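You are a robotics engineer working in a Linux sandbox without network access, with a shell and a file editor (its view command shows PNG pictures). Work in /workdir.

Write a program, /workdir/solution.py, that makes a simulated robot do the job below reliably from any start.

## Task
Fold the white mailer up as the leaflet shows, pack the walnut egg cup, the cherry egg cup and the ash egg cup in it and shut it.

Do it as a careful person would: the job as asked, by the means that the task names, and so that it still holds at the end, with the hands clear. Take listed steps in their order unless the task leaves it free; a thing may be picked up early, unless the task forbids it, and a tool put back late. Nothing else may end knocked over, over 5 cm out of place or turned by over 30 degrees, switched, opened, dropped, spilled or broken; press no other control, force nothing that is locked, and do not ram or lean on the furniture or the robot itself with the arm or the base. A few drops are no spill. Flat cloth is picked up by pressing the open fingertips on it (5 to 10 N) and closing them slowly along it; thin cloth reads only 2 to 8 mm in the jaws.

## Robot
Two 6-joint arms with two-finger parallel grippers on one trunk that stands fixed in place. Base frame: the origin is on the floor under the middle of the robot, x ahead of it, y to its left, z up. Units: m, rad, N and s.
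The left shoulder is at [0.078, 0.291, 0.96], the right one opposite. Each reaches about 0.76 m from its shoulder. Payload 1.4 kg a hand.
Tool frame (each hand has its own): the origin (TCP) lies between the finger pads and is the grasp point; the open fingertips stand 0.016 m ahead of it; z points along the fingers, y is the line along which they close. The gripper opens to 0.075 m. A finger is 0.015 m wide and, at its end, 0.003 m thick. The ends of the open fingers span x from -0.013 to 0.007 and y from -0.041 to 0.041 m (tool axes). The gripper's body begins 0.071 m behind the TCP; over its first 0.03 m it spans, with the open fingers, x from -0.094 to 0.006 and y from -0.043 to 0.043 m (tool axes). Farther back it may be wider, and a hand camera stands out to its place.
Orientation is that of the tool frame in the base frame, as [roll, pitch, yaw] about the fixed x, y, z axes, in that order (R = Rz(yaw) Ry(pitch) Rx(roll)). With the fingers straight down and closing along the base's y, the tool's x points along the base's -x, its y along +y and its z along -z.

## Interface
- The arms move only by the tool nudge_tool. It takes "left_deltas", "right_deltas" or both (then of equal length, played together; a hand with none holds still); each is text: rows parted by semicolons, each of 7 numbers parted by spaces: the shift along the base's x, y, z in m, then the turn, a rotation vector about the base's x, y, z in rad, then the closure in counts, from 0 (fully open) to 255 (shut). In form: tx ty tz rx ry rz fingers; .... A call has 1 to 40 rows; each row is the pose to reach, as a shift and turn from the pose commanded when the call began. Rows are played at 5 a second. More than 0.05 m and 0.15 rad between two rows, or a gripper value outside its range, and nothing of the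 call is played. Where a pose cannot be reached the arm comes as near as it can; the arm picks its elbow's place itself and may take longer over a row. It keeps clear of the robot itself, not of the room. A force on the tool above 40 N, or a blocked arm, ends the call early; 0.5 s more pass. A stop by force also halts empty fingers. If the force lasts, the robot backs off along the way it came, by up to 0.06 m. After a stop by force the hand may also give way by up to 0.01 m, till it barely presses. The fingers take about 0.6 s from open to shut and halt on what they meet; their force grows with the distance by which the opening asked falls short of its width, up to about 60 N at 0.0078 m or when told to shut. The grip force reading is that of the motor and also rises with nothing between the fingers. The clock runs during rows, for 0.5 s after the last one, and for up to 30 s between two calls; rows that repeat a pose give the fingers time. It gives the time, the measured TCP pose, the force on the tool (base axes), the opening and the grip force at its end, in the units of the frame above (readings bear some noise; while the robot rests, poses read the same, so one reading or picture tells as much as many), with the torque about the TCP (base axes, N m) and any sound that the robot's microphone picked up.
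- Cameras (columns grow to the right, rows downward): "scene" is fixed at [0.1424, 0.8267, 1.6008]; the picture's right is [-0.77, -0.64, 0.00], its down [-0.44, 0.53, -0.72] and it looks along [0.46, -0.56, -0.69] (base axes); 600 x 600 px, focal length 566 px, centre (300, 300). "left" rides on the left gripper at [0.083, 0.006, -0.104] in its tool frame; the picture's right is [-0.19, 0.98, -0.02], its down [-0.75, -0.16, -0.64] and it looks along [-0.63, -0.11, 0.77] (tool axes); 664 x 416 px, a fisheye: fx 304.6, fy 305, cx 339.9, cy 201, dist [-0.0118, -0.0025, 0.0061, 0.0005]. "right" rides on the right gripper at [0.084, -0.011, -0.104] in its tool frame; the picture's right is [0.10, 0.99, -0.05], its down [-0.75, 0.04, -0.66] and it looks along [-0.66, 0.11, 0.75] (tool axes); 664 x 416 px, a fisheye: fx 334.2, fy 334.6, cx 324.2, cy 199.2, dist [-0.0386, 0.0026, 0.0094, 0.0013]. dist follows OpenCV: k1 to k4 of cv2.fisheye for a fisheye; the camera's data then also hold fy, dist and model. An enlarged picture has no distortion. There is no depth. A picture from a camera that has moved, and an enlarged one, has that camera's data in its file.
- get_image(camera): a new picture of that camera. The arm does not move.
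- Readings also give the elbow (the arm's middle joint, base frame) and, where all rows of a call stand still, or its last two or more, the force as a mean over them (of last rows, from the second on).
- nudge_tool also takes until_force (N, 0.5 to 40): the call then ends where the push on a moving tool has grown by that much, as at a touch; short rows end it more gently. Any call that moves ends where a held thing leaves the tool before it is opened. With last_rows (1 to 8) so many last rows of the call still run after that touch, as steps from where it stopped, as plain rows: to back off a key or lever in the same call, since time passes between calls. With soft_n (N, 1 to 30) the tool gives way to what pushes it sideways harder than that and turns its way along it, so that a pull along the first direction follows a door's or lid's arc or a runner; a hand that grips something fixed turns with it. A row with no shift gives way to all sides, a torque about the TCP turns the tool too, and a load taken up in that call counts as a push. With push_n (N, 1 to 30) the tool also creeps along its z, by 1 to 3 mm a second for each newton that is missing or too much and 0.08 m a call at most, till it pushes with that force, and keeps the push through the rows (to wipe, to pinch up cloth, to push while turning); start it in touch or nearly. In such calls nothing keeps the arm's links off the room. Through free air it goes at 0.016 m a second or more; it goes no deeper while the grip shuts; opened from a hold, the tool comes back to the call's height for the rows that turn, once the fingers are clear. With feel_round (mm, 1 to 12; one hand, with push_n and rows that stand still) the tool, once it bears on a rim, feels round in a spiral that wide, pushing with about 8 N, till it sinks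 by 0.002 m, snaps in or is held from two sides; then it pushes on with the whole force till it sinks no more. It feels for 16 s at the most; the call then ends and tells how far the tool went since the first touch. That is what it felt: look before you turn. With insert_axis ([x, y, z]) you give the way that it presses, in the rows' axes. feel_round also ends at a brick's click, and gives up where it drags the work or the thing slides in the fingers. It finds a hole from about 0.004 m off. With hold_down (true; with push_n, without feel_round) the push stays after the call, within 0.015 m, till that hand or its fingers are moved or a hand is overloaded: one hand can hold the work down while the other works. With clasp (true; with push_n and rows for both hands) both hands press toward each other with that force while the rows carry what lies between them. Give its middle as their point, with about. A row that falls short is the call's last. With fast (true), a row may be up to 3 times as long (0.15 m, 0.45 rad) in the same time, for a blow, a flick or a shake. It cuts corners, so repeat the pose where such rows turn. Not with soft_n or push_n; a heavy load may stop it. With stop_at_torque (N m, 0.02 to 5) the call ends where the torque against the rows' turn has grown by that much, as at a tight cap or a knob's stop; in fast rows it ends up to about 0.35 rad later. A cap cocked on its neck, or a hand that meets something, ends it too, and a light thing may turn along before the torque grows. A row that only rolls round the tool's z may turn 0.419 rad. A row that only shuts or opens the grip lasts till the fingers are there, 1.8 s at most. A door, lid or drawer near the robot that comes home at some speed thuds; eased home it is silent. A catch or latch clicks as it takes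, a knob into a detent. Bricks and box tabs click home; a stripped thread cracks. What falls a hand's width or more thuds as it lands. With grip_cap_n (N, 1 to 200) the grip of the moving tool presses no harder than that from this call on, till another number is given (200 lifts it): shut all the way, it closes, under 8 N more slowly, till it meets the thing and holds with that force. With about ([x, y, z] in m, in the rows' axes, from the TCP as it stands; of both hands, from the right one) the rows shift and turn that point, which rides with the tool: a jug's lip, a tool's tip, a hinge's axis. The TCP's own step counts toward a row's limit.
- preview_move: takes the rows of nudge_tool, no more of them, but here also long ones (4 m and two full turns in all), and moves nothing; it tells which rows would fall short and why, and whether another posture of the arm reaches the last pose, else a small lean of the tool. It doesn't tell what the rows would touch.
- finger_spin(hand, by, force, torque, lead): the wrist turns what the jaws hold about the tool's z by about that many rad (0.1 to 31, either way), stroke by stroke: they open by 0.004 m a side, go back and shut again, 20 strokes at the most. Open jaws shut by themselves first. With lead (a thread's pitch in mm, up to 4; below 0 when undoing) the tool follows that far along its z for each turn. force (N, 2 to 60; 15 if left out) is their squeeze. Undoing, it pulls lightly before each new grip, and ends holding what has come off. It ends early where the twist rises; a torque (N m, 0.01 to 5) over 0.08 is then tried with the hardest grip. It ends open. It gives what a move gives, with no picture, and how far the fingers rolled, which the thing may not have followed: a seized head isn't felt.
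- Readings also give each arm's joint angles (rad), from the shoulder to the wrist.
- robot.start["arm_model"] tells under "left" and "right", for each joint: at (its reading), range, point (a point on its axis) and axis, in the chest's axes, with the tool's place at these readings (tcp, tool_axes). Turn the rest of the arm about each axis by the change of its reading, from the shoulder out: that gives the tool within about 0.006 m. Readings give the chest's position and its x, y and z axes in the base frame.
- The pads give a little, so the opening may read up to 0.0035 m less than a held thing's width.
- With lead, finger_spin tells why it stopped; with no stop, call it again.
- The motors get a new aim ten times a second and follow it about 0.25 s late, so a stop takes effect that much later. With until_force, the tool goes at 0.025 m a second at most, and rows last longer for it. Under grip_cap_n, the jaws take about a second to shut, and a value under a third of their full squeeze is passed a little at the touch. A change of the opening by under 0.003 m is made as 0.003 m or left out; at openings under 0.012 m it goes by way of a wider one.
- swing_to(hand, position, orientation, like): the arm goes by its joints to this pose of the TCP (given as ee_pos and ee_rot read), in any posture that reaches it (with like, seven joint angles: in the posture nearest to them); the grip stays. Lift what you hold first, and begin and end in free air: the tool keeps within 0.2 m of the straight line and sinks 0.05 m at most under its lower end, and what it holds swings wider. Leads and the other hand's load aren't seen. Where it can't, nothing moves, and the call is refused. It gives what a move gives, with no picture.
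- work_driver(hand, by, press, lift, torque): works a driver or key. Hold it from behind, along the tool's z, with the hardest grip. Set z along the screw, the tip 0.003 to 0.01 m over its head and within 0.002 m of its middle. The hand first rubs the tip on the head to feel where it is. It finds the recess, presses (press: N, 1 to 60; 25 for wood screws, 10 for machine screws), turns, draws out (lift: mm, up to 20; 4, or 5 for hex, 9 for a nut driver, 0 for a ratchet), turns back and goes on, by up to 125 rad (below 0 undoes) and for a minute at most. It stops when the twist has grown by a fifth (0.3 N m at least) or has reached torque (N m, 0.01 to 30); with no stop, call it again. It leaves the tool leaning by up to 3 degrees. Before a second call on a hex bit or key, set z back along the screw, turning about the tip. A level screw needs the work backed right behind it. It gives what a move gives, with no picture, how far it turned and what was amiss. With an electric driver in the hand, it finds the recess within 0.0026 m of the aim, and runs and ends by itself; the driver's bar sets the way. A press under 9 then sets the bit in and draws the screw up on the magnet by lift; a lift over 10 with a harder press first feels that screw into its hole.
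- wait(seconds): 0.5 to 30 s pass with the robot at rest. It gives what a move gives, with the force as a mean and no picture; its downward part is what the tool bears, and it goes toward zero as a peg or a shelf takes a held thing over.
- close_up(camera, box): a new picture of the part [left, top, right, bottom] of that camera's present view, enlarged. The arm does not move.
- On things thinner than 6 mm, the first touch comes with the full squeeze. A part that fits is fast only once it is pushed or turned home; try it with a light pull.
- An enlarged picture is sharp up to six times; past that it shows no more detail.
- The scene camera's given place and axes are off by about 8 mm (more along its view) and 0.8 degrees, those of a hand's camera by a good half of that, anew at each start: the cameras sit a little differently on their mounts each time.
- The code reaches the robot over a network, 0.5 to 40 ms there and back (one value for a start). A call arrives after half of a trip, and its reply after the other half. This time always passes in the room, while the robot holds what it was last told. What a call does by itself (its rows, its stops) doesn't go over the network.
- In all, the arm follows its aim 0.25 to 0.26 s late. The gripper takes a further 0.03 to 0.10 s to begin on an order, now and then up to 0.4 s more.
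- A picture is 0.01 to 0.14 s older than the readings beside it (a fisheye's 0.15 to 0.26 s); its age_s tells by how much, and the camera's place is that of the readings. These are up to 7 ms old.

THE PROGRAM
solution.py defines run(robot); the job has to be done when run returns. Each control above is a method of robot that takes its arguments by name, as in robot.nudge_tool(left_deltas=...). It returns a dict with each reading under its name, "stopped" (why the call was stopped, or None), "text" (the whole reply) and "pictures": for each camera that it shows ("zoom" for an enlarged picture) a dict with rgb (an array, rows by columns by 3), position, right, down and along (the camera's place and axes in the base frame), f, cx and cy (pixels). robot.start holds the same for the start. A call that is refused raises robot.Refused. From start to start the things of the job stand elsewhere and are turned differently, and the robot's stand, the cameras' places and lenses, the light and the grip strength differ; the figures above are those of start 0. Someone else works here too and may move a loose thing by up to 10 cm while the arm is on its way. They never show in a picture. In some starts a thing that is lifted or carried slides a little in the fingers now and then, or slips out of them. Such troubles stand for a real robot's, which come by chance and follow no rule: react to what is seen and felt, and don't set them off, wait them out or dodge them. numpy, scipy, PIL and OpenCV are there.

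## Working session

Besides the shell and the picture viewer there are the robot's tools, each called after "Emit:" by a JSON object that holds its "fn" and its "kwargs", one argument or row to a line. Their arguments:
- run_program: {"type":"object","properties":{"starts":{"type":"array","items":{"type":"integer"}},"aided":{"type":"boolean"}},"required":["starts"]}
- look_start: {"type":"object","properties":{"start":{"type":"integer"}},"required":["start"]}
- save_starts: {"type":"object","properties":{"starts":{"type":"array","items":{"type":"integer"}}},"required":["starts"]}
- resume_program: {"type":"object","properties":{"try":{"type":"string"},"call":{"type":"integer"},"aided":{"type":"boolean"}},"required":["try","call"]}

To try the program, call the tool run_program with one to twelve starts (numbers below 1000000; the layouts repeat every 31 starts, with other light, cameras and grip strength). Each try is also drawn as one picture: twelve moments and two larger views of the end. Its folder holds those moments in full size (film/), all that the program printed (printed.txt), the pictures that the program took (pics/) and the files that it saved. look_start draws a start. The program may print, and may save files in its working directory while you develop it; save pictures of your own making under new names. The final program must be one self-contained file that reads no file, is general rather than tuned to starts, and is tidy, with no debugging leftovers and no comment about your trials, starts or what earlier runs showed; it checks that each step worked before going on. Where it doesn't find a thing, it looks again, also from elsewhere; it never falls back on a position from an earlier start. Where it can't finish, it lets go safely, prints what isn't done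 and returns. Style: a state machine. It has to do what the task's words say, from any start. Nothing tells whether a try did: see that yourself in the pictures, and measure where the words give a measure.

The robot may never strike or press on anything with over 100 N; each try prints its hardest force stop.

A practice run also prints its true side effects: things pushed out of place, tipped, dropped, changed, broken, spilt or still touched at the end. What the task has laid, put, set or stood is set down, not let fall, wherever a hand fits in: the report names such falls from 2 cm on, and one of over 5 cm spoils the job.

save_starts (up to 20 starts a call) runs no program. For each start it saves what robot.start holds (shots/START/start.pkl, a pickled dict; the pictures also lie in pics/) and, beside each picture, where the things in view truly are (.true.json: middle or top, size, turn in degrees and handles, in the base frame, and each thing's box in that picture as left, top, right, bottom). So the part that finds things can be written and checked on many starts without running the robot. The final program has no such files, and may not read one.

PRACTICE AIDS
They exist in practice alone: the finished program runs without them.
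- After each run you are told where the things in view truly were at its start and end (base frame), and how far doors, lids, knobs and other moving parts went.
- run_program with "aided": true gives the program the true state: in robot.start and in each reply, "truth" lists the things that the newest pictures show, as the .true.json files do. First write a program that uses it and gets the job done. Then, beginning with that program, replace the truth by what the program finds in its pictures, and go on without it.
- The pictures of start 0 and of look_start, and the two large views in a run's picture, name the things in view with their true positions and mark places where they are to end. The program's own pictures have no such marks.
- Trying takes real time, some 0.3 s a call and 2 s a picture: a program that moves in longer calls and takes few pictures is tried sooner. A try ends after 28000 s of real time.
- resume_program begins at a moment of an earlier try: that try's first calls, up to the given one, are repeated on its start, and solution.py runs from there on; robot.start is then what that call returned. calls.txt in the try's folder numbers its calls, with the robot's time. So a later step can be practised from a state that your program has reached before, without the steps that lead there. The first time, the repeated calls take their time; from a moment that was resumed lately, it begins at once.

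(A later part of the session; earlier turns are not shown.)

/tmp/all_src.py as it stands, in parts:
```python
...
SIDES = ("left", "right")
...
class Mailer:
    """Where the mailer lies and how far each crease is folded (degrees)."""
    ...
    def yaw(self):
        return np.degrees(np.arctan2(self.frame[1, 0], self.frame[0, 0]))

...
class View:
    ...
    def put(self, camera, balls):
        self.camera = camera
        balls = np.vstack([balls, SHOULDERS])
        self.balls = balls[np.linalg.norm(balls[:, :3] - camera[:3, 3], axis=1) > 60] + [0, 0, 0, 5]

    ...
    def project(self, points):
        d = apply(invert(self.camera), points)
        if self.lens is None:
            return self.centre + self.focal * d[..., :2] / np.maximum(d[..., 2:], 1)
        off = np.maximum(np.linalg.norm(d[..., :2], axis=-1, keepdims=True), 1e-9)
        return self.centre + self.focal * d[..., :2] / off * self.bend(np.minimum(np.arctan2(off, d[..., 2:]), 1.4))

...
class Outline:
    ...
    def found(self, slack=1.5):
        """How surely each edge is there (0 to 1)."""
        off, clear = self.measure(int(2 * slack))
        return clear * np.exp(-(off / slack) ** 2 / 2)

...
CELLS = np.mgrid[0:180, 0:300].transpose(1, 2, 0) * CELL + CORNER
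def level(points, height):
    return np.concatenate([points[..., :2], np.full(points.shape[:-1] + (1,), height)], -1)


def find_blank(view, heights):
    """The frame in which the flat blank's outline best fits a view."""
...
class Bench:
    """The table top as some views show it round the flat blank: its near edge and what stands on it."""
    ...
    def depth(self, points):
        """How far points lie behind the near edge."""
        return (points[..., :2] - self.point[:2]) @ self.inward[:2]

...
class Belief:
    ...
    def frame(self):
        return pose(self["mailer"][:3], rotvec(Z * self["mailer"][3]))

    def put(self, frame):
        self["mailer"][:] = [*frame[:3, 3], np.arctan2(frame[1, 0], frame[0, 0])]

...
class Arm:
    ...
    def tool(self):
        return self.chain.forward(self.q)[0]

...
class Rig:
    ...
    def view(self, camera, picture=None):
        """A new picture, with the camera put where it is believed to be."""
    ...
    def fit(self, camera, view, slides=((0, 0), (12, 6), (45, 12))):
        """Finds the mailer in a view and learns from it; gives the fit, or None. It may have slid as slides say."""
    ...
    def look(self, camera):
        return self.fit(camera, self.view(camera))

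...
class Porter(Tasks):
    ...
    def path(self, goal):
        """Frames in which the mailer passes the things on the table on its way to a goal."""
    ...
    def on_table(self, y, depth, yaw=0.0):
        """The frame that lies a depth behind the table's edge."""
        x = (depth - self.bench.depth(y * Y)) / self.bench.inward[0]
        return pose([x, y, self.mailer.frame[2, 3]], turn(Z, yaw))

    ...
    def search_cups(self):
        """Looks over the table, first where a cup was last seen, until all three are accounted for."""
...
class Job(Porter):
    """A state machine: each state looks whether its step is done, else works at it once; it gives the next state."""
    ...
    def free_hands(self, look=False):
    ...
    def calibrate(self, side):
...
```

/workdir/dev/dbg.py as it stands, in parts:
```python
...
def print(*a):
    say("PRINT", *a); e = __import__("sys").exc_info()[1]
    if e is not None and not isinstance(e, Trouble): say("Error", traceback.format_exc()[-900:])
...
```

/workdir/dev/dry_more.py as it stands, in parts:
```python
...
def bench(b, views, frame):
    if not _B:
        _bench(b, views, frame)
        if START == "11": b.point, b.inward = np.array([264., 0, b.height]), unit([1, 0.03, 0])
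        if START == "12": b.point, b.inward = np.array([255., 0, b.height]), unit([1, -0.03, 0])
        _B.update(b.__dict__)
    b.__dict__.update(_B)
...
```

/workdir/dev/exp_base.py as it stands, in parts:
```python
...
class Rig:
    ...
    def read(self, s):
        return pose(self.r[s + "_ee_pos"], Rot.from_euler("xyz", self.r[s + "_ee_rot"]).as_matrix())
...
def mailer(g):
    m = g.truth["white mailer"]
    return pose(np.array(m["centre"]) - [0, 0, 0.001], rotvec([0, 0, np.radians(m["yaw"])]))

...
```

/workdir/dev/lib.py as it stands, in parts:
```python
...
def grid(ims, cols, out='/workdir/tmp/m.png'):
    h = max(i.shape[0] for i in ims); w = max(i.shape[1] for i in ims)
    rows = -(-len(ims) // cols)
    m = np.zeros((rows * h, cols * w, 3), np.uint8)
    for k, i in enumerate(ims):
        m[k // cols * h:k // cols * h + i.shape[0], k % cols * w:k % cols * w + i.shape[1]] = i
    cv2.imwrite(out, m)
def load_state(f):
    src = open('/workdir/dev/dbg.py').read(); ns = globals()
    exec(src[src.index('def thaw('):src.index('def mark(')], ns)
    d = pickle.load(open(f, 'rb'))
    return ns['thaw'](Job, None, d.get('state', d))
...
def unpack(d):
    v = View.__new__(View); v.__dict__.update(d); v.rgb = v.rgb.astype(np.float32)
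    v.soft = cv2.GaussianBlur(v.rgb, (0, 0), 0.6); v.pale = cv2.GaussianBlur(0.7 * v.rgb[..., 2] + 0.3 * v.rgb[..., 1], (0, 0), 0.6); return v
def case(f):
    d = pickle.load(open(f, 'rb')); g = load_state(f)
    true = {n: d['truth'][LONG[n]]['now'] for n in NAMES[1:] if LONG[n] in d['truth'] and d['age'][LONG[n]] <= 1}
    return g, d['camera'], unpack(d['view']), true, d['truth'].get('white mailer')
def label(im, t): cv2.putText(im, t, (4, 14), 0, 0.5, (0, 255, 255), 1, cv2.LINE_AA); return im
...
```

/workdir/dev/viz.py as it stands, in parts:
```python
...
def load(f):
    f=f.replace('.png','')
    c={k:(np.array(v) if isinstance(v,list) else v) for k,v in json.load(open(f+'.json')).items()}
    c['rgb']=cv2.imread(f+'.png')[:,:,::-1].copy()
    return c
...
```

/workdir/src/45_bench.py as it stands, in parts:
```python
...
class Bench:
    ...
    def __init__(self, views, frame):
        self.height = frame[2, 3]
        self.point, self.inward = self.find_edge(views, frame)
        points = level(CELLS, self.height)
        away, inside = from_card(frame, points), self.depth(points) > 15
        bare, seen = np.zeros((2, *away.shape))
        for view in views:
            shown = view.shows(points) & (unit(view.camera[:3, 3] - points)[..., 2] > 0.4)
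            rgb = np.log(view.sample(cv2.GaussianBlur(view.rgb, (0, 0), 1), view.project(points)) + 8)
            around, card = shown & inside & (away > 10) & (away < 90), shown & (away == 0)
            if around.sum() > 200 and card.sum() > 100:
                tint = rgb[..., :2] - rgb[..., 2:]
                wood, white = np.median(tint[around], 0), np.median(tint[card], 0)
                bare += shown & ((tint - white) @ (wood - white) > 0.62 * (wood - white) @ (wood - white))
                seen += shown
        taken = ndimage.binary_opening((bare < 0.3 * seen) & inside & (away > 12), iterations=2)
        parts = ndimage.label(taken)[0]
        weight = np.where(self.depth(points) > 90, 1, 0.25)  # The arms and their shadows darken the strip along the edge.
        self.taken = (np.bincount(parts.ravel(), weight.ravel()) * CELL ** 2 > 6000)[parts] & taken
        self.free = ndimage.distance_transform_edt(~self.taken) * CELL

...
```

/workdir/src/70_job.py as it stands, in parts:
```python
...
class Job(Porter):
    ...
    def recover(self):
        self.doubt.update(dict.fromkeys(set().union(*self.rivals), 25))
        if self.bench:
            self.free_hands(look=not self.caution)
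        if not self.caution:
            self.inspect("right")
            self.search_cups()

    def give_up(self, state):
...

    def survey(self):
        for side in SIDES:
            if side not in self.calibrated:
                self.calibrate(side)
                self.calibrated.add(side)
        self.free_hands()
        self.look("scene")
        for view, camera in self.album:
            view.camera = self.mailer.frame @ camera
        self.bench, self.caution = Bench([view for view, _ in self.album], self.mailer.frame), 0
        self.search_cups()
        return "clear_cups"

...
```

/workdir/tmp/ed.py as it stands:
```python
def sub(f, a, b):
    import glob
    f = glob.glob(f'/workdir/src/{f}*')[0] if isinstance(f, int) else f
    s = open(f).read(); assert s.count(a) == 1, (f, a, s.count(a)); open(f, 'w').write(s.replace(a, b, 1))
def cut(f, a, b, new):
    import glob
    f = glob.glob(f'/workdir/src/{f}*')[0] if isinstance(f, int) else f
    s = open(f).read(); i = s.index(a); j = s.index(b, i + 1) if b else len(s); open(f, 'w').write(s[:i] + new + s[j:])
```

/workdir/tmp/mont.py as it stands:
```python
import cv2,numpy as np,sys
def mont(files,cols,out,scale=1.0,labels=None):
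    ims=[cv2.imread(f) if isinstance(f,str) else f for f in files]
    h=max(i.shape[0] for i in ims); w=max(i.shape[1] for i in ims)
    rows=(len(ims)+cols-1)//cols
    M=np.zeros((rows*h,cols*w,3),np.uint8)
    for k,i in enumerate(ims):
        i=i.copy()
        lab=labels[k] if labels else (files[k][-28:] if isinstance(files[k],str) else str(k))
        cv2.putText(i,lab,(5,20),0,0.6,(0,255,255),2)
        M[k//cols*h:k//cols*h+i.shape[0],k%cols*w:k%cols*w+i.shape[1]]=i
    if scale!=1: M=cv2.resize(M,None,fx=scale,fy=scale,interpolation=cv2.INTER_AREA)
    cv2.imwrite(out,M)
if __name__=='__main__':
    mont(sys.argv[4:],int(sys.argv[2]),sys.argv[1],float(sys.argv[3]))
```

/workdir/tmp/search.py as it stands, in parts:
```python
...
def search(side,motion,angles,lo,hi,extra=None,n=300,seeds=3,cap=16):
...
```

```bash
cd /workdir && cat > tmp/b136.py <<'E'
exec(open('/workdir/dev/lib.py').read())
f='runs/093_start136/'
g = load_state(f+'state_39.pkl'); v = unpack(pickle.load(open(f+'v001s.pkl','rb'))['view'])
print(g.bench.point, g.bench.inward, g.caution, g.arms['left'].tool()[:3,3], g.arms['right'].tool()[:3,3])
im = v.rgb[:,:,::-1].astype(np.uint8).copy(); im0=im.copy()
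for p in v.project(level(CELLS[g.bench.taken], g.bench.height)): cv2.circle(im, tuple(np.round(p).astype(int)), 1, (0,0,255), -1)
for y in range(-700,700,10): cv2.circle(im, tuple(np.round(v.project(g.on_table(y,0)[:3,3])).astype(int)), 1, (0,255,0), -1)
grid([im0,im],2)
E
python3 tmp/b136.py; sed -n '/MARK fold_walls/,$p' runs/093_start34/out.txt | cut -c1-200 | head -30
```

```text
[202.5    0.   738.91] [ 0.98 -0.18  0.  ] 45.0 [ 231.87  546.75 1004.9 ] [ 240.57 -549.57  998.67]
=== MARK fold_walls t=0 real=724 call 199
[202] look l 0.90x390 0.1s box=[424  38 747],-90,0 est=[425.2  34.4 747.7],-90.2  lbe=92/92
[208] look l 0.90x469 0.3s box=[420  37 747],-90,0 est=[422.5  34.5 747.5],-90.6  front=?/90
-- fold_walls 208
[211] look l 0.86x296 0.2s box=[420  37 747],-90,0 est=[422.   32.6 747.3],-90.7 
[216] look r 0.92x392 0.1s box=[421  35 747],-89,0 est=[422.7  29.9 747.3],-89.7  front=90/90 back=90/91 lbe=89/89 rfe=?/91
   !! 222 stopped in row 4 (right hand): the held thing left the tool; the commanded pose is now the measured one
   !! 225 stopped in row 1 (right hand): the held thing left the tool; the commanded pose is now the measured one
   !! 234 stopped in row 3 (right hand): the held thing left the tool; the commanded pose is now the measured one
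[240] look r 0.95x543 2.4s box=[398  54 747],-89,0 est=[402.4  48.6 747.2],-90.3  front=83/83 back=72/72 lid=-20/-21 lbe=92/92 rfe=89/91 rbe=87/95 ro=52/52 rt=46/45 ri=61/63 rw=-0/0
-- fold_walls 240
[243] look l 0.90x390 0.1s box=[398  54 747],-89,0 est=[398.8  49.  747.3],-90.2  rbe=87/93
[249] look l 0.91x500 0.3s box=[393  54 747],-90,0 est=[394.   50.  746.8],-89.9  front=90/91 rfe=89/89 rbe=87/92
-- fold_walls 249
[252] look l 0.93x321 0.1s box=[393  54 747],-90,0 est=[395.1  50.2 746.7],-90.0  rbe=87/88 ri=61/61
[256] look r 0.92x260 0.1s box=[394  53 747],-91,0 est=[395.   49.8 746.8],-91.4  back=91/91 lfe=92/91~2 lbe=92/90~2
   !! 259 stopped in row 3 (right hand): the held thing left the tool; the commanded pose is now the measured one
   !! 271 stopped in row 3 (right hand): the held thing left the tool; the commanded pose is now the measured one
[275] look r 0.90x512 1.5s box=[394  70 747],-91,0 est=[399.7  65.  747.1],-91.7  back=84/84 lw=?/0 rbe=90/88~2 ro=90/90~12 rt=73/88 ri=105/92~12
[277] look r 0.84x525 2.7s box=[394  70 747],-91,0 est=[397.1  65.5 747.3],-91.6  lfe=92/88 rfe=90/86 rbe=90/84 rt=73/88~4 ri=105/98~4 rw=-0/2~3
-- fold_walls 277
[281] look r 0.81x547 1.3s box=[394  70 747],-91,0 est=[396.2  65.5 747.6],-91.7  rfe=90/86 rbe=90/84 rt=73/87~2 ri=105/99~2
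[285] look r 0.87x522 1.4s box=[394  70 747],-91,0 est=[396.1  67.2 747.8],-91.4  lfe=92/91 rfe=90/86 rbe=90/84 ro=90/96 rt=73/87 ri=105/99
-- fold_walls 285
[288] look r 0.84x503 0.5s box=[394  70 747],-91,0 est=[397.1  66.2 747.9],-91.4  rfe=90/86~2 rbe=90/84~2 ro=90/96 rt=73/88 ri=105/99
[301] look r 0.87x654 2.2s box=[396  84 747],-90,0 est=[400.3  78.1 747.9],-90.9  front=89/89 lbe=92/92 rfe=90/86~3 ro=?/90 rt=73/87 ri=105/93
-- fold_walls 301
[304] look r 0.82x535 0.8s box=[396  84 747],-90,0 est=[399.2  78.3 748.1],-91.3  front=89/91 lw=1/2 rfe=90/86 rbe=90/83 rt=73/87 ri=105/99
[308] look r 0.88x683 1.7s box=[396  84 747],-90,0 est=[401.5  79.6 748.2],-91.2  rfe=90/86 rbe=90/82 rt=73/87 ri=105/91 rw=?/-0
-- fold_walls 308
```

View /workdir/tmp/m.png

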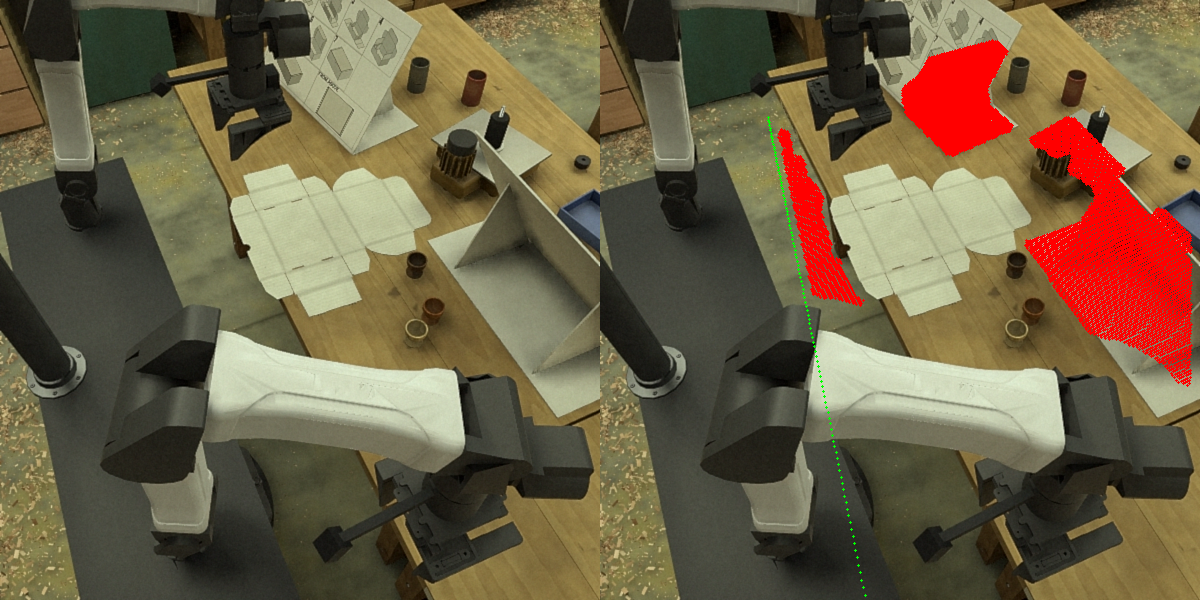

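Emit:
{"fn": "save_starts", "kwargs": {
  "starts": [155,156,157,158,159,160,161,162,163,164,165,166,167,168,169,170,171,172,173,174]
}}

```text
shots/155: start.pkl, pics/000_scene.true.json, pics/000_right.true.json, pics/000_left.true.json
shots/156: start.pkl, pics/000_scene.true.json, pics/000_right.true.json, pics/000_left.true.json
shots/157: start.pkl, pics/000_scene.true.json, pics/000_right.true.json, pics/000_left.true.json
shots/158: start.pkl, pics/000_scene.true.json, pics/000_right.true.json, pics/000_left.true.json
shots/159: start.pkl, pics/000_scene.true.json, pics/000_right.true.json, pics/000_left.true.json
shots/160: start.pkl, pics/000_scene.true.json, pics/000_right.true.json, pics/000_left.true.json
shots/161: start.pkl, pics/000_scene.true.json, pics/000_right.true.json, pics/000_left.true.json
shots/162: start.pkl, pics/000_scene.true.json, pics/000_right.true.json, pics/000_left.true.json
shots/163: start.pkl, pics/000_scene.true.json, pics/000_right.true.json, pics/000_left.true.json
shots/164: start.pkl, pics/000_scene.true.json, pics/000_right.true.json, pics/000_left.true.json
shots/165: start.pkl, pics/000_scene.true.json, pics/000_right.true.json, pics/000_left.true.json
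shots/166: start.pkl, pics/000_scene.true.json, pics/000_right.true.json, pics/000_left.true.json
shots/167: start.pkl, pics/000_scene.true.json, pics/000_right.true.json, pics/000_left.true.json
shots/168: start.pkl, pics/000_scene.true.json, pics/000_right.true.json, pics/000_left.true.json
shots/169: start.pkl, pics/000_scene.true.json, pics/000_right.true.json, pics/000_left.true.json
shots/170: start.pkl, pics/000_scene.true.json, pics/000_right.true.json, pics/000_left.true.json
shots/171: start.pkl, pics/000_scene.true.json, pics/000_right.true.json, pics/000_left.true.json
shots/172: start.pkl, pics/000_scene.true.json, pics/000_right.true.json, pics/000_left.true.json
shots/173: start.pkl, pics/000_scene.true.json, pics/000_right.true.json, pics/000_left.true.json
shots/174: start.pkl, pics/000_scene.true.json, pics/000_right.true.json, pics/000_left.true.json
```

```bash
cd /workdir && sed -n '/^class View/,/^class Outline/p' src/40_view.py; for d in runs/*_start*; do [ -f $d/out.txt ] && e=$(grep -a -o "edge [0-9.,-]*" $d/out.txt | head -1) && [ -n "$e" ] && ls $d/v001s.pkl >/dev/null 2>&1 && echo "$(( ${d##*start} % 31 )) ${e#edge }"; done | sort -n | awk '{a[$1]=a[$1]" "$2} END{for(k=0;k<31;k++) if(k in a) print k, a[k]}'; df -h /workdir | tail -1
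```

```text
class View:
    """A picture with its camera (axes: right, down, along) and the balls that may hide things from it."""

    def __init__(self, picture):
        self.rgb = np.asarray(picture["rgb"], np.float32)
        self.soft = cv2.GaussianBlur(self.rgb, (0, 0), 0.6)
        self.pale = self.soft @ np.float32([0, 0.3, 0.7])
        turned = Rotation.from_matrix(np.column_stack([picture[k] for k in ("right", "down", "along")])).as_matrix()
        self.given = pose(np.array(picture["position"]) * 1000, turned)
        self.camera = self.given
        self.focal = np.array([picture["f"], picture.get("fy") or picture["f"]])
        self.centre = np.array([picture["cx"], picture["cy"]]) - 0.5
        self.lens = picture["dist"] if picture.get("model") == "fisheye" else None
        self.balls = np.zeros((0, 4))

    def put(self, camera, balls):
        self.camera = camera
        balls = np.vstack([balls, SHOULDERS])
        self.balls = balls[np.linalg.norm(balls[:, :3] - camera[:3, 3], axis=1) > 60] + [0, 0, 0, 5]

    def bend(self, angle):
        return angle * (1 + sum(k * angle ** (2 * i + 2) for i, k in enumerate(self.lens)))

    def project(self, points):
        d = apply(invert(self.camera), points)
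        if self.lens is None:
            return self.centre + self.focal * d[..., :2] / np.maximum(d[..., 2:], 1)
        off = np.maximum(np.linalg.norm(d[..., :2], axis=-1, keepdims=True), 1e-9)
        return self.centre + self.focal * d[..., :2] / off * self.bend(np.minimum(np.arctan2(off, d[..., 2:]), 1.4))

    def rays(self, pixels):
        d = (np.asarray(pixels, float) - self.centre) / self.focal
        off = np.maximum(np.linalg.norm(d, axis=-1, keepdims=True), 1e-9)
        angle = np.arctan(off)
        if self.lens is not None:
            angle = off
            for _ in range(6):
                angle = angle + 0.8 * (off - self.bend(np.minimum(angle, 1.4)))
        return np.concatenate([d / off * np.sin(angle), np.cos(angle)], -1) @ self.camera[:3, :3].T

    def sample(self, picture, pixels):
        if not pixels.size:
            return np.zeros(pixels.shape[:-1] + picture.shape[2:])
        flat = pixels.reshape(-1, pixels.shape[-2], 2).astype(np.float32)
        values = cv2.remap(picture, flat[..., 0], flat[..., 1], cv2.INTER_LINEAR, borderMode=cv2.BORDER_REPLICATE)
        return values.reshape(pixels.shape[:-1] + picture.shape[2:])

    def shows(self, points):
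        """Which points lie in the picture and not behind the robot."""
        pixels = self.project(points)
        inside = ((pixels > 3) & (pixels < np.array(self.rgb.shape[1::-1]) - 4)).all(-1)
        if self.lens is not None:
            inside &= np.linalg.norm(pixels - self.centre, axis=-1) < 0.47 * self.rgb.shape[1]
        sight, balls = points - self.camera[:3, 3], self.balls[:, :3] - self.camera[:3, 3]
        if self.camera[2, 3] > PLATFORM[1]:
            share = np.maximum(PLATFORM[1] - points[..., 2], 0) / np.maximum(-sight[..., 2], 1)
            inside &= (points[..., 0] - share * sight[..., 0] > PLATFORM[0]) | (points[..., 1] - share * sight[..., 1] > 550)
        along = unit(sight) @ balls.T
        hidden = ((balls ** 2).sum(1) - along ** 2 < self.balls[:, 3] ** 2) & (along > 0)
        return inside & ~(hidden & (along < np.linalg.norm(sight, axis=-1)[..., None] + 5)).any(-1)


def find_fingertip(view, point):
    """The pixel of a dark fingertip's end, near where point should show against something pale; or None."""
    x, y = np.round(view.project(point)).astype(int) - 36
    patch = cv2.resize(view.pale[y:y + 80, x:x + 72], None, fx=4, fy=4, interpolation=cv2.INTER_CUBIC)
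    dark, pale = np.percentile(patch, [2, 70])
    parts, count = ndimage.label(ndimage.binary_opening(patch < (dark + pale) / 2, iterations=3))
    sizes = [(parts == k).sum() * (parts[-4] == k).any() for k in range(1, count + 1)]
    if pale < 1.6 * dark or not any(sizes):
        return None
    rows, columns = np.nonzero(parts == 1 + np.argmax(sizes))
    end = np.array([columns[rows < rows.min() + 4].mean() + 0.5, rows.min()])
    return end / 4 - 0.5 + (x, y) if rows.min() > 8 else None


class Outline:
0  366,1.9 366,2.2 368,2.4
1  334,-0.1 336,0.1 336,0.3 336,0.3
2  339,-1.9 340,-1.3 340,-1.5 340,-1.7
3  326,6.5 326,6.5 326,6.5 326,6.7
4  298,1.5 300,1.7 300,1.7 302,1.9 302,2.4 304,1.9
5  294,6.7 294,6.7 296,7.2
6  300,2.6 300,3.1 302,3.1
7  285,4.2 285,4.5 286,4.2
8  358,6.9 358,7.2 360,7.2
9  338,-6.5 338,-6.7
10  288,-4.0 288,-4.7 290,-4.0
11  260,4.9 260,5.4 261,4.9 264,5.4
12  345,-0.1 345,-0.6 346,-0.1 346,-0.3
13  273,-4.5 273,-4.5 274,-4.5
14  282,-5.1 284,-4.9 284,-5.1
15  358,-6.9 360,-7.2 360,-7.4
16  276,-5.8
17  393,6.3 394,6.5
18  264,-6.7
19  320,1.9
20  312,5.1
21  324,6.7
22  366,5.6
23  310,1.7
/dev/vda        252G   14G   68G  17% /
```

Emit:
{"fn": "save_starts", "kwargs": {
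  "starts": [175,176,177,178,186,187,188,189,190,191,192,193,194,195,196,197,198,199,200,201]
}}

```text
shots/175: start.pkl, pics/000_scene.true.json, pics/000_right.true.json, pics/000_left.true.json
shots/176: start.pkl, pics/000_scene.true.json, pics/000_right.true.json, pics/000_left.true.json
shots/177: start.pkl, pics/000_scene.true.json, pics/000_right.true.json, pics/000_left.true.json
shots/178: start.pkl, pics/000_scene.true.json, pics/000_right.true.json, pics/000_left.true.json
shots/186: start.pkl, pics/000_scene.true.json, pics/000_right.true.json, pics/000_left.true.json
shots/187: start.pkl, pics/000_scene.true.json, pics/000_right.true.json, pics/000_left.true.json
shots/188: start.pkl, pics/000_scene.true.json, pics/000_right.true.json, pics/000_left.true.json
shots/189: start.pkl, pics/000_scene.true.json, pics/000_right.true.json, pics/000_left.true.json
shots/190: start.pkl, pics/000_scene.true.json, pics/000_right.true.json, pics/000_left.true.json
shots/191: start.pkl, pics/000_scene.true.json, pics/000_right.true.json, pics/000_left.true.json
shots/192: start.pkl, pics/000_scene.true.json, pics/000_right.true.json, pics/000_left.true.json
shots/193: start.pkl, pics/000_scene.true.json, pics/000_right.true.json, pics/000_left.true.json
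shots/194: start.pkl, pics/000_scene.true.json, pics/000_right.true.json, pics/000_left.true.json
shots/195: start.pkl, pics/000_scene.true.json, pics/000_right.true.json, pics/000_left.true.json
shots/196: start.pkl, pics/000_scene.true.json, pics/000_right.true.json, pics/000_left.true.json
shots/197: start.pkl, pics/000_scene.true.json, pics/000_right.true.json, pics/000_left.true.json
shots/198: start.pkl, pics/000_scene.true.json, pics/000_right.true.json, pics/000_left.true.json
shots/199: start.pkl, pics/000_scene.true.json, pics/000_right.true.json, pics/000_left.true.json
shots/200: start.pkl, pics/000_scene.true.json, pics/000_right.true.json, pics/000_left.true.json
shots/201: start.pkl, pics/000_scene.true.json, pics/000_right.true.json, pics/000_left.true.json
```

```bash
cd /workdir && cat > tmp/first.py <<'E'
"""first fits for all shots and runs -> /tmp/first/N.pkl (view, frame, truth)"""
exec(open('/workdir/dev/lib.py').read())
os.makedirs('/tmp/first', exist_ok=True)
part = int(sys.argv[1])
class R:
    def __init__(s, n): s.start = pickle.load(open(f'/workdir/shots/{n}/start.pkl', 'rb'))
    def get_image(s, camera): return s.start
def keep(v): return {k: (x.astype(np.uint8) if k == "rgb" else x) for k, x in v.__dict__.items() if k not in ("pale", "soft")}
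for n in sorted(map(int, os.listdir('shots')))[part::2]:
    if os.path.exists(f'/tmp/first/{n}.pkl'): continue
    g = Job(R(n)); v = g.view("scene")
    g.mailer = Mailer(find_blank(v, range(680, 820, 30))[1]); g.belief.put(g.mailer.frame); fit = g.fit("scene", v)
    t = json.load(open(f'shots/{n}/pics/000_scene.true.json')); t = t if isinstance(t, list) else t['things']
    m = [x for x in t if x['name'] == 'white mailer'][0]
    d = g.mailer.frame[:3, 3] - np.array(m['centre']) * 1000
    if not fit or np.linalg.norm(d) > 45 or abs(g.mailer.yaw() - m['yaw']) > 4: print(n, 'fit', fit and round(fit.found.mean(), 2), d.round(), round(g.mailer.yaw() - m['yaw']))
    pickle.dump((keep(v), g.mailer.frame), open(f'/tmp/first/{n}.pkl', 'wb'))
for f in sorted(glob.glob('runs/*/v001s.pkl'))[part::2]:
    n = int(re.search(r'start(\d+)', f)[1])
    if os.path.exists(f'/tmp/first/{n}.pkl') or n < 24: continue
    d = pickle.load(open(f, 'rb')); g = load_state(f); v = unpack(d['view']); fit = g.fit("scene", v)
    pickle.dump((keep(v), g.mailer.frame), open(f'/tmp/first/{n}.pkl', 'wb'))
E
export OMP_NUM_THREADS=1; time (python3 tmp/first.py 0 & python3 tmp/first.py 1; wait); ls /tmp/first | wc -l
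```

```text
14 fit 0.96 [ 44.  17. -11.] 1
110
real	1m52.391s
user	3m28.208s
sys	0m9.867s
```

```bash
cd /workdir && cat > tmp/edge.py <<'E'
exec(open('/workdir/dev/lib.py').read())
TRUE = {0:(366,2.2),1:(336,.2),2:(340,-1.6),3:(326,6.5),4:(301,1.8),5:(294,6.8),6:(300,3),7:(285,4.3),8:(359,7.1),9:(338,-6.6),10:(288,-4.2),11:(261,5.1),12:(345,-.3),13:(273,-4.5),14:(284,-5),15:(360,-7.2),16:(276,-5.8),17:(393,6.4),18:(264,-6.7),19:(320,1.9),20:(312,5.1),21:(324,6.7),22:(366,5.6),23:(310,1.7)}
errs=[]; ims=[]
for n in sorted(int(f[:-4]) for f in os.listdir('/tmp/first')):
    v, frame = pickle.load(open(f'/tmp/first/{n}.pkl','rb')); v = unpack(v)
    t = json.load(open(f'shots/{n%31}/pics/000_scene.true.json')); t = t if isinstance(t, list) else t['things']
    c = np.array([x for x in t if x['name']=='white mailer'][0]['centre'])*1000
    x, a = TRUE[n%31]; inward = np.array([np.cos(np.radians(a)), np.sin(np.radians(a))]); d0 = (c[:2]-[x,0])@inward
    b = Bench([v], frame); e = (b.depth(frame[:3,3])-d0, np.degrees(np.arcsin(b.inward[1]))-a); errs.append(e)
    near = (b.taken & (b.depth(level(CELLS,0)) < 120) & (CELLS[...,1]<450)).sum()
    if abs(e[0])>12 or abs(e[1])>2.5 or near>60:
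        print(n, n%31, np.round(e,1), near)
        im = v.rgb[:,:,::-1].astype(np.uint8).copy()
        for p in v.project(level(CELLS[b.taken], b.height))[::3]: cv2.circle(im, tuple(np.round(p).astype(int)), 0, (0,0,255), -1)
        for y in range(-700,700,20): cv2.circle(im, tuple(np.round(v.project(b.point+y*np.cross(Z,b.inward))).astype(int)), 1, (0,255,0), -1)
        cv2.putText(im,str(n),(5,20),0,.7,(0,255,255),2); ims.append(cv2.resize(im,(420,420),interpolation=cv2.INTER_AREA))
print(np.median(errs,0), np.percentile(np.abs(errs),90,axis=0))
if ims: grid(ims[:12],4)
E
OMP_NUM_THREADS=2 python3 tmp/edge.py
```

```text
9 9 [17.1  0.3] 0
12 12 [79.3 -0.5] 0
16 16 [17.2  0.7] 0
35 4 [-13.9   1.5] 0
47 16 [18.1 -0.9] 0
68 6 [-45.9  -4. ] 0
71 9 [16.7  0.1] 0
75 13 [358.1  -0.4] 0
136 12 [107.6  -9.8] 868
164 9 [16.5  0.8] 0
171 16 [16.2 -0.3] 0
195 9 [14.6  1.5] 0
[0.96 0.19] [13.94  1.46]
```

View /workdir/tmp/m.png

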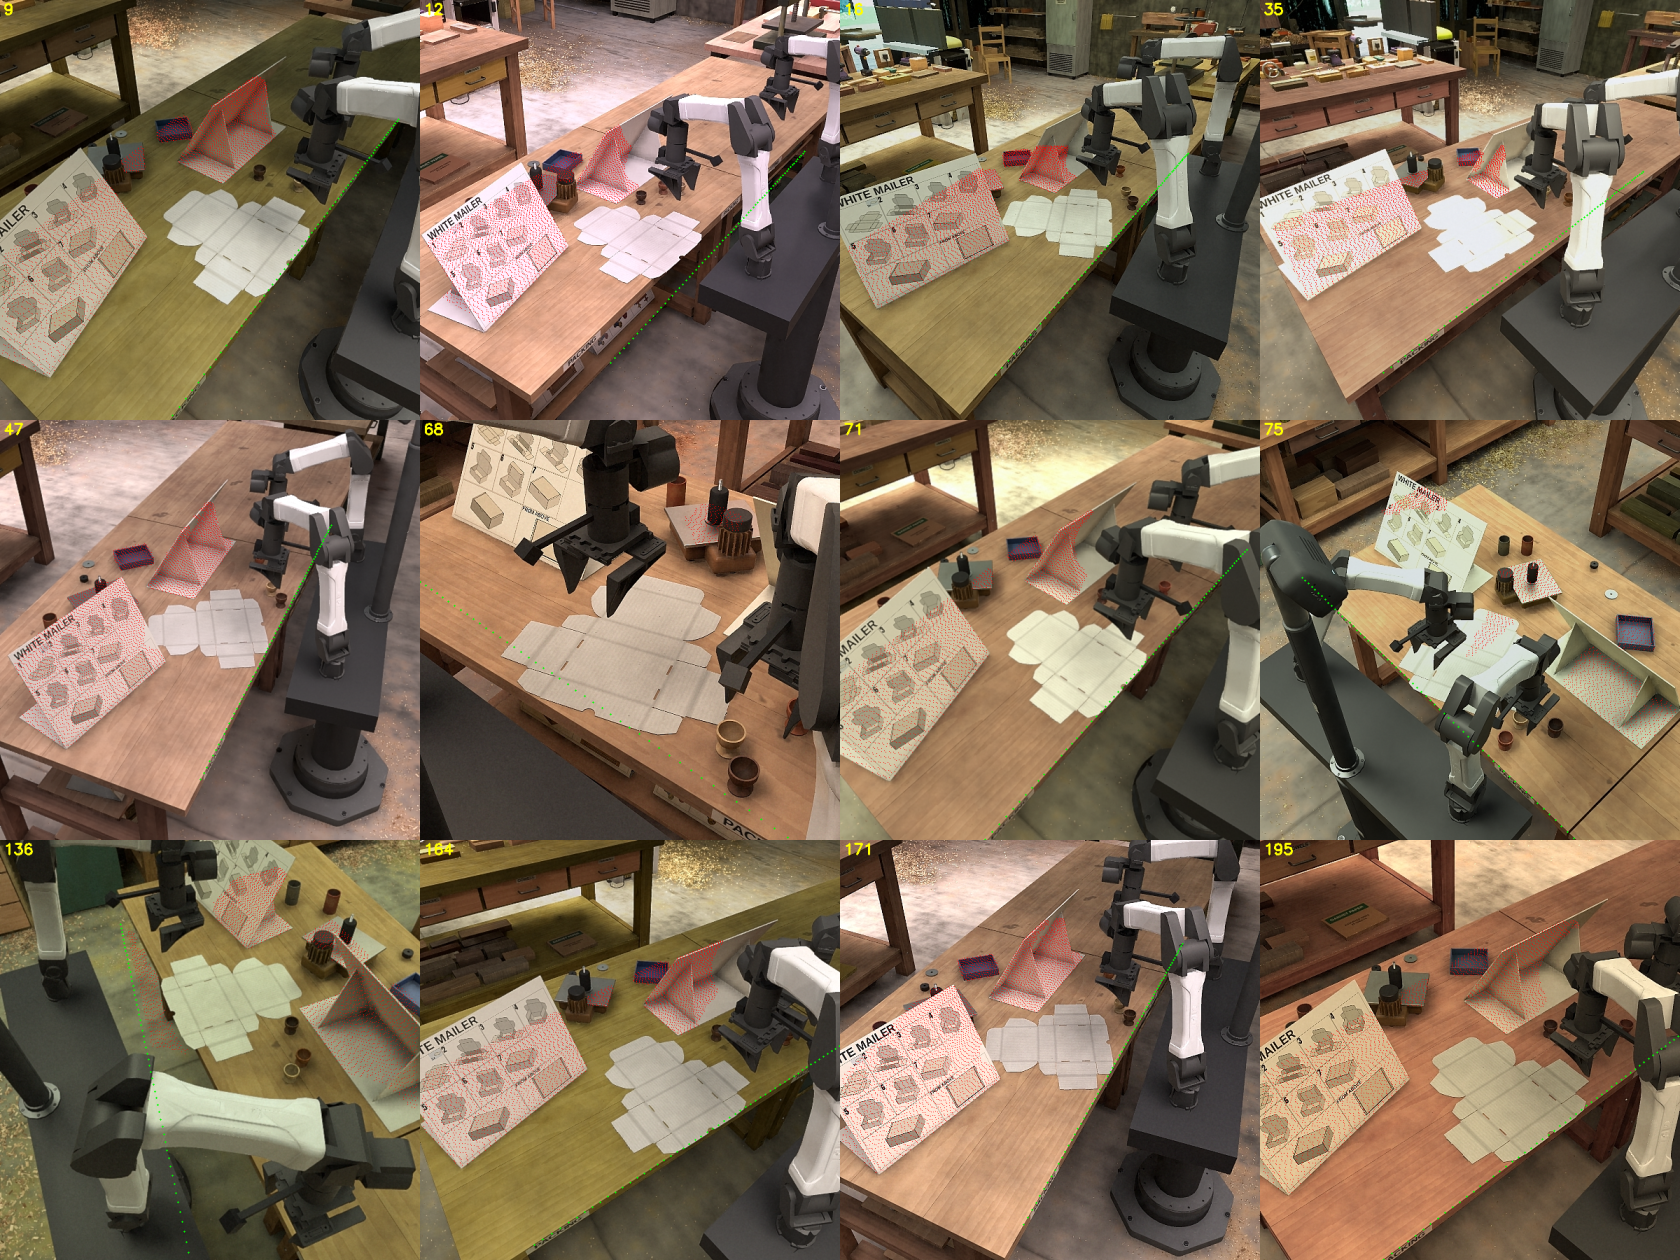

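```bash
cd /workdir && python3 - <<'E'
import sys; sys.path.insert(0,'tmp')
from ed import *
sub(45, '''        weight = np.where(self.depth(points) > 90, 1, 0.25)  # The arms and their shadows darken the strip along the edge.
''', '''        # Along the edge, shadows and the floor may pass for things.
        weight = np.where(self.depth(points) > 90, 1, 0.25) * (points[..., 0] > frame[0, 3])
''')
cut(70, "    def survey(self):", "        self.search_cups()\n        return \"clear_cups\"", '''    def map_bench(self):
        for view, camera in self.album:
            view.camera = self.mailer.frame @ camera
        self.bench = Bench([view for view, _ in self.album], self.mailer.frame)

    def survey(self):
        self.map_bench()
        for side in SIDES:
            if side not in self.calibrated:
                self.calibrate(side)
                self.calibrated.add(side)
        self.free_hands()
        self.look("scene")
        self.map_bench()
        self.caution = 0
''')
E
OMP_NUM_THREADS=2 python3 tmp/edge.py | awk '$NF>0'; sed -n '/fold_walls 308/,$p' runs/093_start34/out.txt | cut -c1-200 | head -16; python3 tmp/mont.py tmp/m.png 2 1 runs/093_start34/v275r.jpg runs/093_start34/v285r.jpg runs/093_start34/v301r.jpg runs/093_start34/v308r.jpg
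```

```text
[0.96 0.19] [13.94  1.46]
-- fold_walls 308
[313] look r 0.88x458 0.2s box=[396  84 747],-90,0 est=[400.6  77.9 748.3],-91.1  rfe=90/86~2 rbe=90/82 rt=73/87~2 ri=105/91~2
[326] look r FAILED 10.0s box=[339 100 794],-101,53 est=[400.6  77.9 748.3],-91.1  front=84/90~4 back=70/84~4 rfe=90/86~3 rbe=87/82 ro=52/90~12 rt=45/88 ri=60/92~12
[327] look s FAILED 8.7s box=[339 100 794],-101,53 est=[400.6  77.9 748.3],-91.1  front=84/90~5 back=70/84~5 rfe=90/86~3 rbe=87/82~2 ro=52/90~12 rt=45/88~2 ri=60/92~12
[329] look r FAILED 10.7s box=[339 100 794],-101,53 est=[400.6  77.9 748.3],-91.1  front=84/90~5 back=70/84~5 lid=-22/-20~4 rfe=90/86~4 rbe=87/82~4 ro=52/90~12 rt=45/88~4 ri=60/92~12
[330] look s FAILED 10.8s box=[339 100 794],-101,53 est=[400.6  77.9 748.3],-91.1  front=84/90~5 back=70/84~5 rfe=90/86~5 rbe=87/82~5 ro=52/90~12 rt=45/88~5 ri=60/92~12
[332] look r FAILED 30.1s box=[339 100 794],-101,53 est=[400.6  77.9 748.3],-91.1  front=84/90~8 back=70/84~8 rfe=90/86~8 rbe=87/82~8 ro=52/90~12 rt=45/88~8 ri=60/92~12
[333] look s FAILED 20.8s box=[339 100 794],-101,53 est=[400.6  77.9 748.3],-91.1  front=84/90~8 back=70/84~8 rfe=90/86~8 rbe=87/82~8 ro=52/90~13 rt=45/88~8 ri=60/92~13
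[336] look r FAILED 21.6s box=[403  36 789],-77,43 est=[400.6  77.9 748.3],-91.1  front=92/90~9 back=68/84~9 lid=-19/-20~9 rfe=90/86~9 rbe=87/82~9 ro=29/90~13 rt=44/88~9 ri=57/92~13
[337] look s FAILED 19.3s box=[403  36 788],-77,42 est=[400.6  77.9 748.3],-91.1  back=68/84~9 rfe=90/86~9 rbe=87/82~9 ro=29/90~13 rt=45/88~9 ri=57/92~13
[339] look r FAILED 22.7s box=[376  77 793],-87,52 est=[400.6  77.9 748.3],-91.1  front=79/90~9 back=66/84~9 rfe=97/86~9 rbe=87/82~9 ro=41/90~13 rt=46/88~9 ri=57/92~13
[340] look s FAILED 21.2s box=[376  77 793],-87,52 est=[400.6  77.9 748.3],-91.1  front=79/90~9 back=66/84~9 rfe=97/86~9 rbe=87/82~9 ro=41/90~13 rt=46/88~9 ri=57/92~13
PRINT fold_walls: the mailer doesn't look as it should
[341] look s FAILED 24.6s box=[376  77 793],-87,52 est=[400.6  77.9 748.3],-91.1  front=79/90~10 back=66/84~10 rfe=97/86~10 rbe=87/82~10 ro=41/90~25 rt=46/88~25 ri=57/92~25
[345] look r FAILED 23.8s box=[364  55 786],-61,42 est=[400.6  77.9 748.3],-91.1  front=89/90~10 back=67/84~10 rfe=97/86~10 rbe=87/82~10 ro=41/90~25 rt=44/88~25 ri=57/92~25
[346] look s FAILED 22.8s box=[364  55 786],-61,42 est=[400.6  77.9 748.3],-91.1  back=67/84~10 rfe=97/86~10 rbe=87/82~10 ro=41/90~25 rt=44/88~25 ri=57/92~25
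```

View /workdir/tmp/m.png

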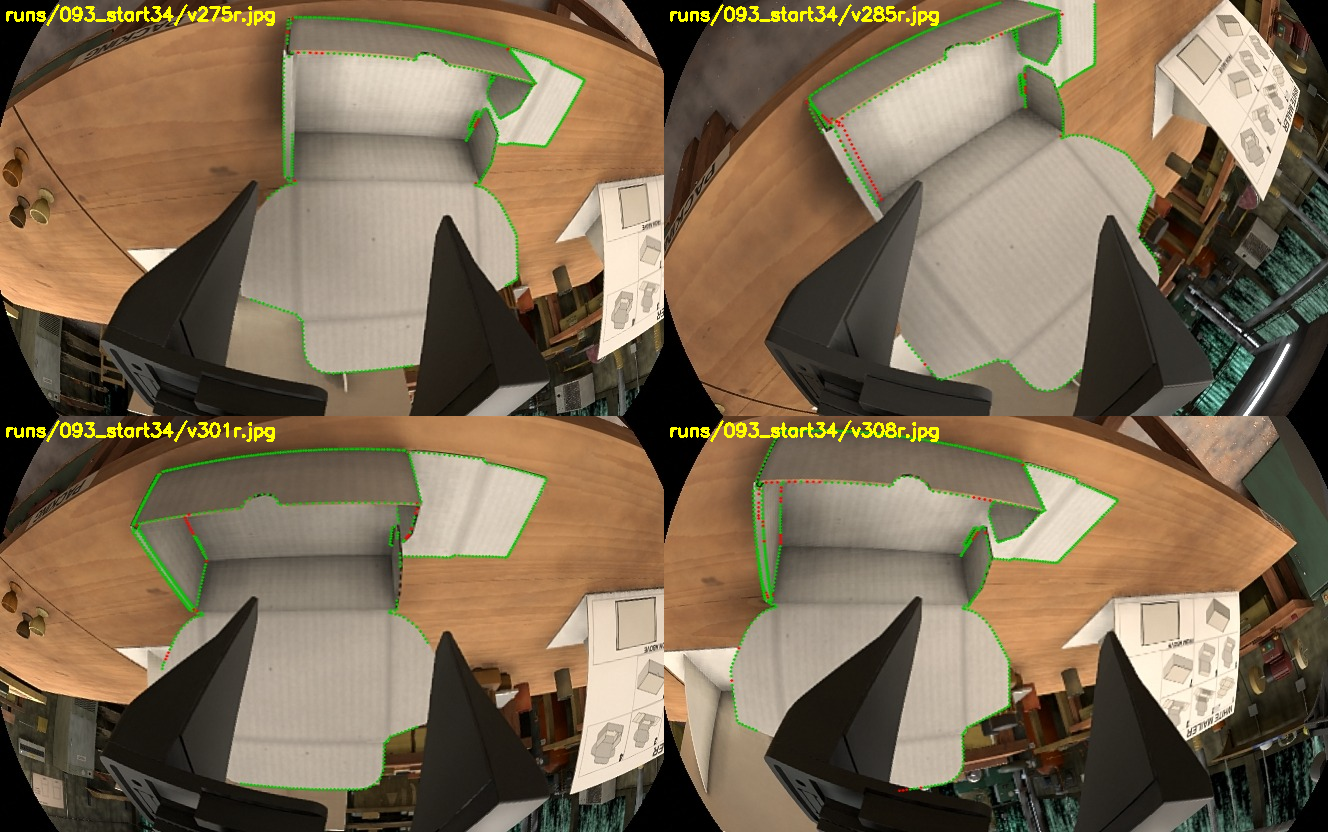

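```bash
cd /workdir; sed -n 1,75p src/30_mailer.py
```

```text
# ---------------------------------------------------------------- the mailer's cut
# Mailer frame: origin on the table under the floor's middle, x to the right, y toward the lid, z up.

CARD = 1.5
HALF_WIDTH, HALF_DEPTH, WALL = 90.7, 58.6, 53.5


def arc(centre, radius, start, end):
    return [(centre[0] + radius * np.cos(a), centre[1] + radius * np.sin(a))
            for a in np.radians(np.linspace(start, end, 5))]


def mirrored(half):
    return half + [(-x, y) for x, y in half[::-1]]


class Panel:
    """A stiff piece of the blank, hinged on its parent at a crease through `at`; `out` points away from it."""

    def __init__(self, parent, at, out, outline):
        self.parent = parent
        self.at, self.out = np.array([*at, CARD / 2]), np.array([*out, 0.0])
        self.axis = np.cross(self.out, Z)
        self.outline = np.array(outline, float)


def cut_panels():
    w, d, top = HALF_WIDTH, HALF_DEPTH, HALF_DEPTH + WALL
    notch = arc((0, -112.6), 10.8, 0, 80)
    panels = {
        "floor": Panel(None, (0, 0), (1, 0), mirrored([(w, -d), (w, d)])),
        "front": Panel("floor", (0, -d), (0, -1), mirrored([(88.4, -d), (88.4, -112.6)] + notch)),
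        "back": Panel("floor", (0, d), (0, 1), mirrored([(88.4, d), (88.4, top)])),
        "lid": Panel("back", (0, top), (0, 1), mirrored([(82.4, top), (82.4, 225.8)])),
        "tuck": Panel("lid", (0, 225.8), (0, 1), mirrored([(79, 225.8)] + arc((57, 253), 22, 0, 90))),
    }
    ear = np.array([(88.4, 60.7), (139, 60.7), (143, 64.7), (143, 94.8), (118, 108.6), (88.4, 111)])
    inner = [(149.5, 56.2), (202.3, 53.3), (202.3, -53.3), (149.5, -56.2)]
    wing = [(82.4, 114), (92.5, 116.5), (103.6, 124.2), (110.4, 131.7), (128.6, 162.3), (128.6, 206), (82.4, 222)]
    for side, s in SIGN.items():
        for name, parent, at, outline in (
                ("front ear", "front", (88.4, -85), ear * (1, -1)),
                ("back ear", "back", (88.4, 85), ear),
                ("outer", "floor", (w, 0), [(w, -59), (144.9, -59), (144.9, 59), (w, 59)]),
                ("top", side + " outer", (144.9, 0), [(144.9, -56), (149.5, -56), (149.5, 56), (144.9, 56)]),
                ("inner", side + " top", (149.5, 0), inner),
                ("wing", "lid", (82.4, 170), wing)):
            panels[f"{side} {name}"] = Panel(parent, (s * at[0], at[1]), (s, 0), np.array(outline) * (s, 1))
    return panels


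PANELS = cut_panels()
NAMES = list(PANELS)
SLOTS = [np.array([(84.5, 18.5), (88, 18.5), (88, 43.2), (84.5, 43.2)]) * (a, b) for a in (-1, 1) for b in (-1, 1)]
MAP_SCALE, MAP_ORIGIN, MAP_SIZE = 4, np.array([220, 130]), 1760


def panel_map():
    """The flat blank as a picture of panel numbers (-1: no card)."""
    picture = np.full((MAP_SIZE, MAP_SIZE), -1, np.int16)
    for number, outline in [*enumerate(p.outline for p in PANELS.values()), *((-1, slot) for slot in SLOTS)]:
        cv2.fillPoly(picture, [np.round((outline + MAP_ORIGIN) * MAP_SCALE).astype(np.int32)], number)
    return picture


PANEL_MAP = panel_map()
PANEL_DISTANCE = np.array([ndimage.distance_transform_edt(PANEL_MAP[::MAP_SCALE, ::MAP_SCALE] != number)
                           for number in range(len(NAMES))], np.float32)
BLANK_DISTANCE = PANEL_DISTANCE.min(0)


def panel_at(points):
    cell = np.clip((points[..., :2] + MAP_ORIGIN) * MAP_SCALE + 0.5, 0, MAP_SIZE - 1).astype(int)
    return PANEL_MAP[cell[..., 1], cell[..., 0]]
```

```bash
cd /workdir && for d in runs/093_* runs/082_*; do echo "${d#runs/}: $(sed -n '/MARK fold_walls/,/MARK fold_wings/p' $d/out.txt | grep -a -o -E '^-- fold_walls|heard: [a-z, ]*| (back|[rl]t)=[0-9]+' | sed 's/-- fold_walls/|/; s/heard: //; s/click/C/g; s/back/b/' | tr -d '\n' | cut -c1-170)"; done
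```

```text
093_start104:  b=68| b=90C, C b=87 rt=87| lt=86|C, C b=89 lt=89|
093_start136: 
093_start32: | b=90 b=84 rt=73 rt=73| rt=73 rt=74 rt=74| rt=74 rt=81 rt=81| rt=81C, C b=87 rt=88|C, C b=89 lt=87|
093_start34: | b=90 b=72 rt=46|| b=91 b=84 rt=73 rt=73| rt=73 rt=73| rt=73 rt=73| rt=73 rt=73| rt=73 b=70 rt=45 b=70 rt=45 b=70 rt=45 b=70 rt=45 b=70 rt=45 b=70 rt=45 b=68 rt=44 b=68 
093_start47: | b=90C, C b=87 rt=88|C, C b=89 lt=87|
093_start48: | b=91C, C b=87 rt=87| lt=79 lt=79| lt=79C, C b=89 lt=89|
093_start49:  b=69| b=90 b=84 rt=83 rt=83| rt=83C, C b=87 rt=88|C, C b=89 lt=88|
093_start50: | b=90C, C b=87 rt=87| lt=86 lt=86| lt=86C, C b=89 lt=88|
093_start51: 
093_start52: | b=91 b=89 rt=79 rt=79| rt=79C, C b=87 rt=88|C, C lt=86|
093_start53: | b=91 b=84 rt=84 rt=84| rt=84C, C b=87 rt=89|C, C b=89 lt=87|
093_start54: | b=90C, C b=87 rt=87|C, C b=89 lt=87|
082_start100: | b=90 b=84 rt=83 rt=83 rt=83| rt=83C, C b=87 rt=88|C, C b=89 lt=88|
082_start101: | b=90 b=84 rt=86|C, C b=87 rt=88|C, C b=89 lt=87|
082_start105: | b=90C, C rt=87|C, C lt=87|
082_start106:  b=65| b=90 b=84 rt=82| rt=82C, C b=87 rt=89|C, C b=89 lt=87|
082_start107: | b=90 b=84 rt=84| rt=84C, C b=87 rt=88| lt=79 lt=79| lt=79C, C lt=89|
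082_start93: | b=90C, C rt=88|C, C b=91 lt=87|
082_start94: | b=91 b=84 rt=80| rt=80C, C b=87 rt=88| lt=80 lt=80 lt=80| lt=80C, C b=89 lt=88|
082_start95: | b=90 b=84 rt=85 rt=85| rt=85C, C b=87 rt=88|C, C b=89 lt=87|
082_start96: | b=91 b=84 rt=84 rt=84 rt=84|C, C b=87 rt=88|C, C b=89 lt=87|
082_start97:  b=66| b=90 b=84 rt=82 rt=82| rt=82C, C b=87 rt=88|C, C b=89 lt=87|
082_start98:  b=67| b=90 b=84 rt=86 rt=86|C, C b=87 rt=89| lt=85| lt=85C, C b=89 lt=88|
082_start99: | b=90C, C b=87 rt=86|C, C lt=87|
```

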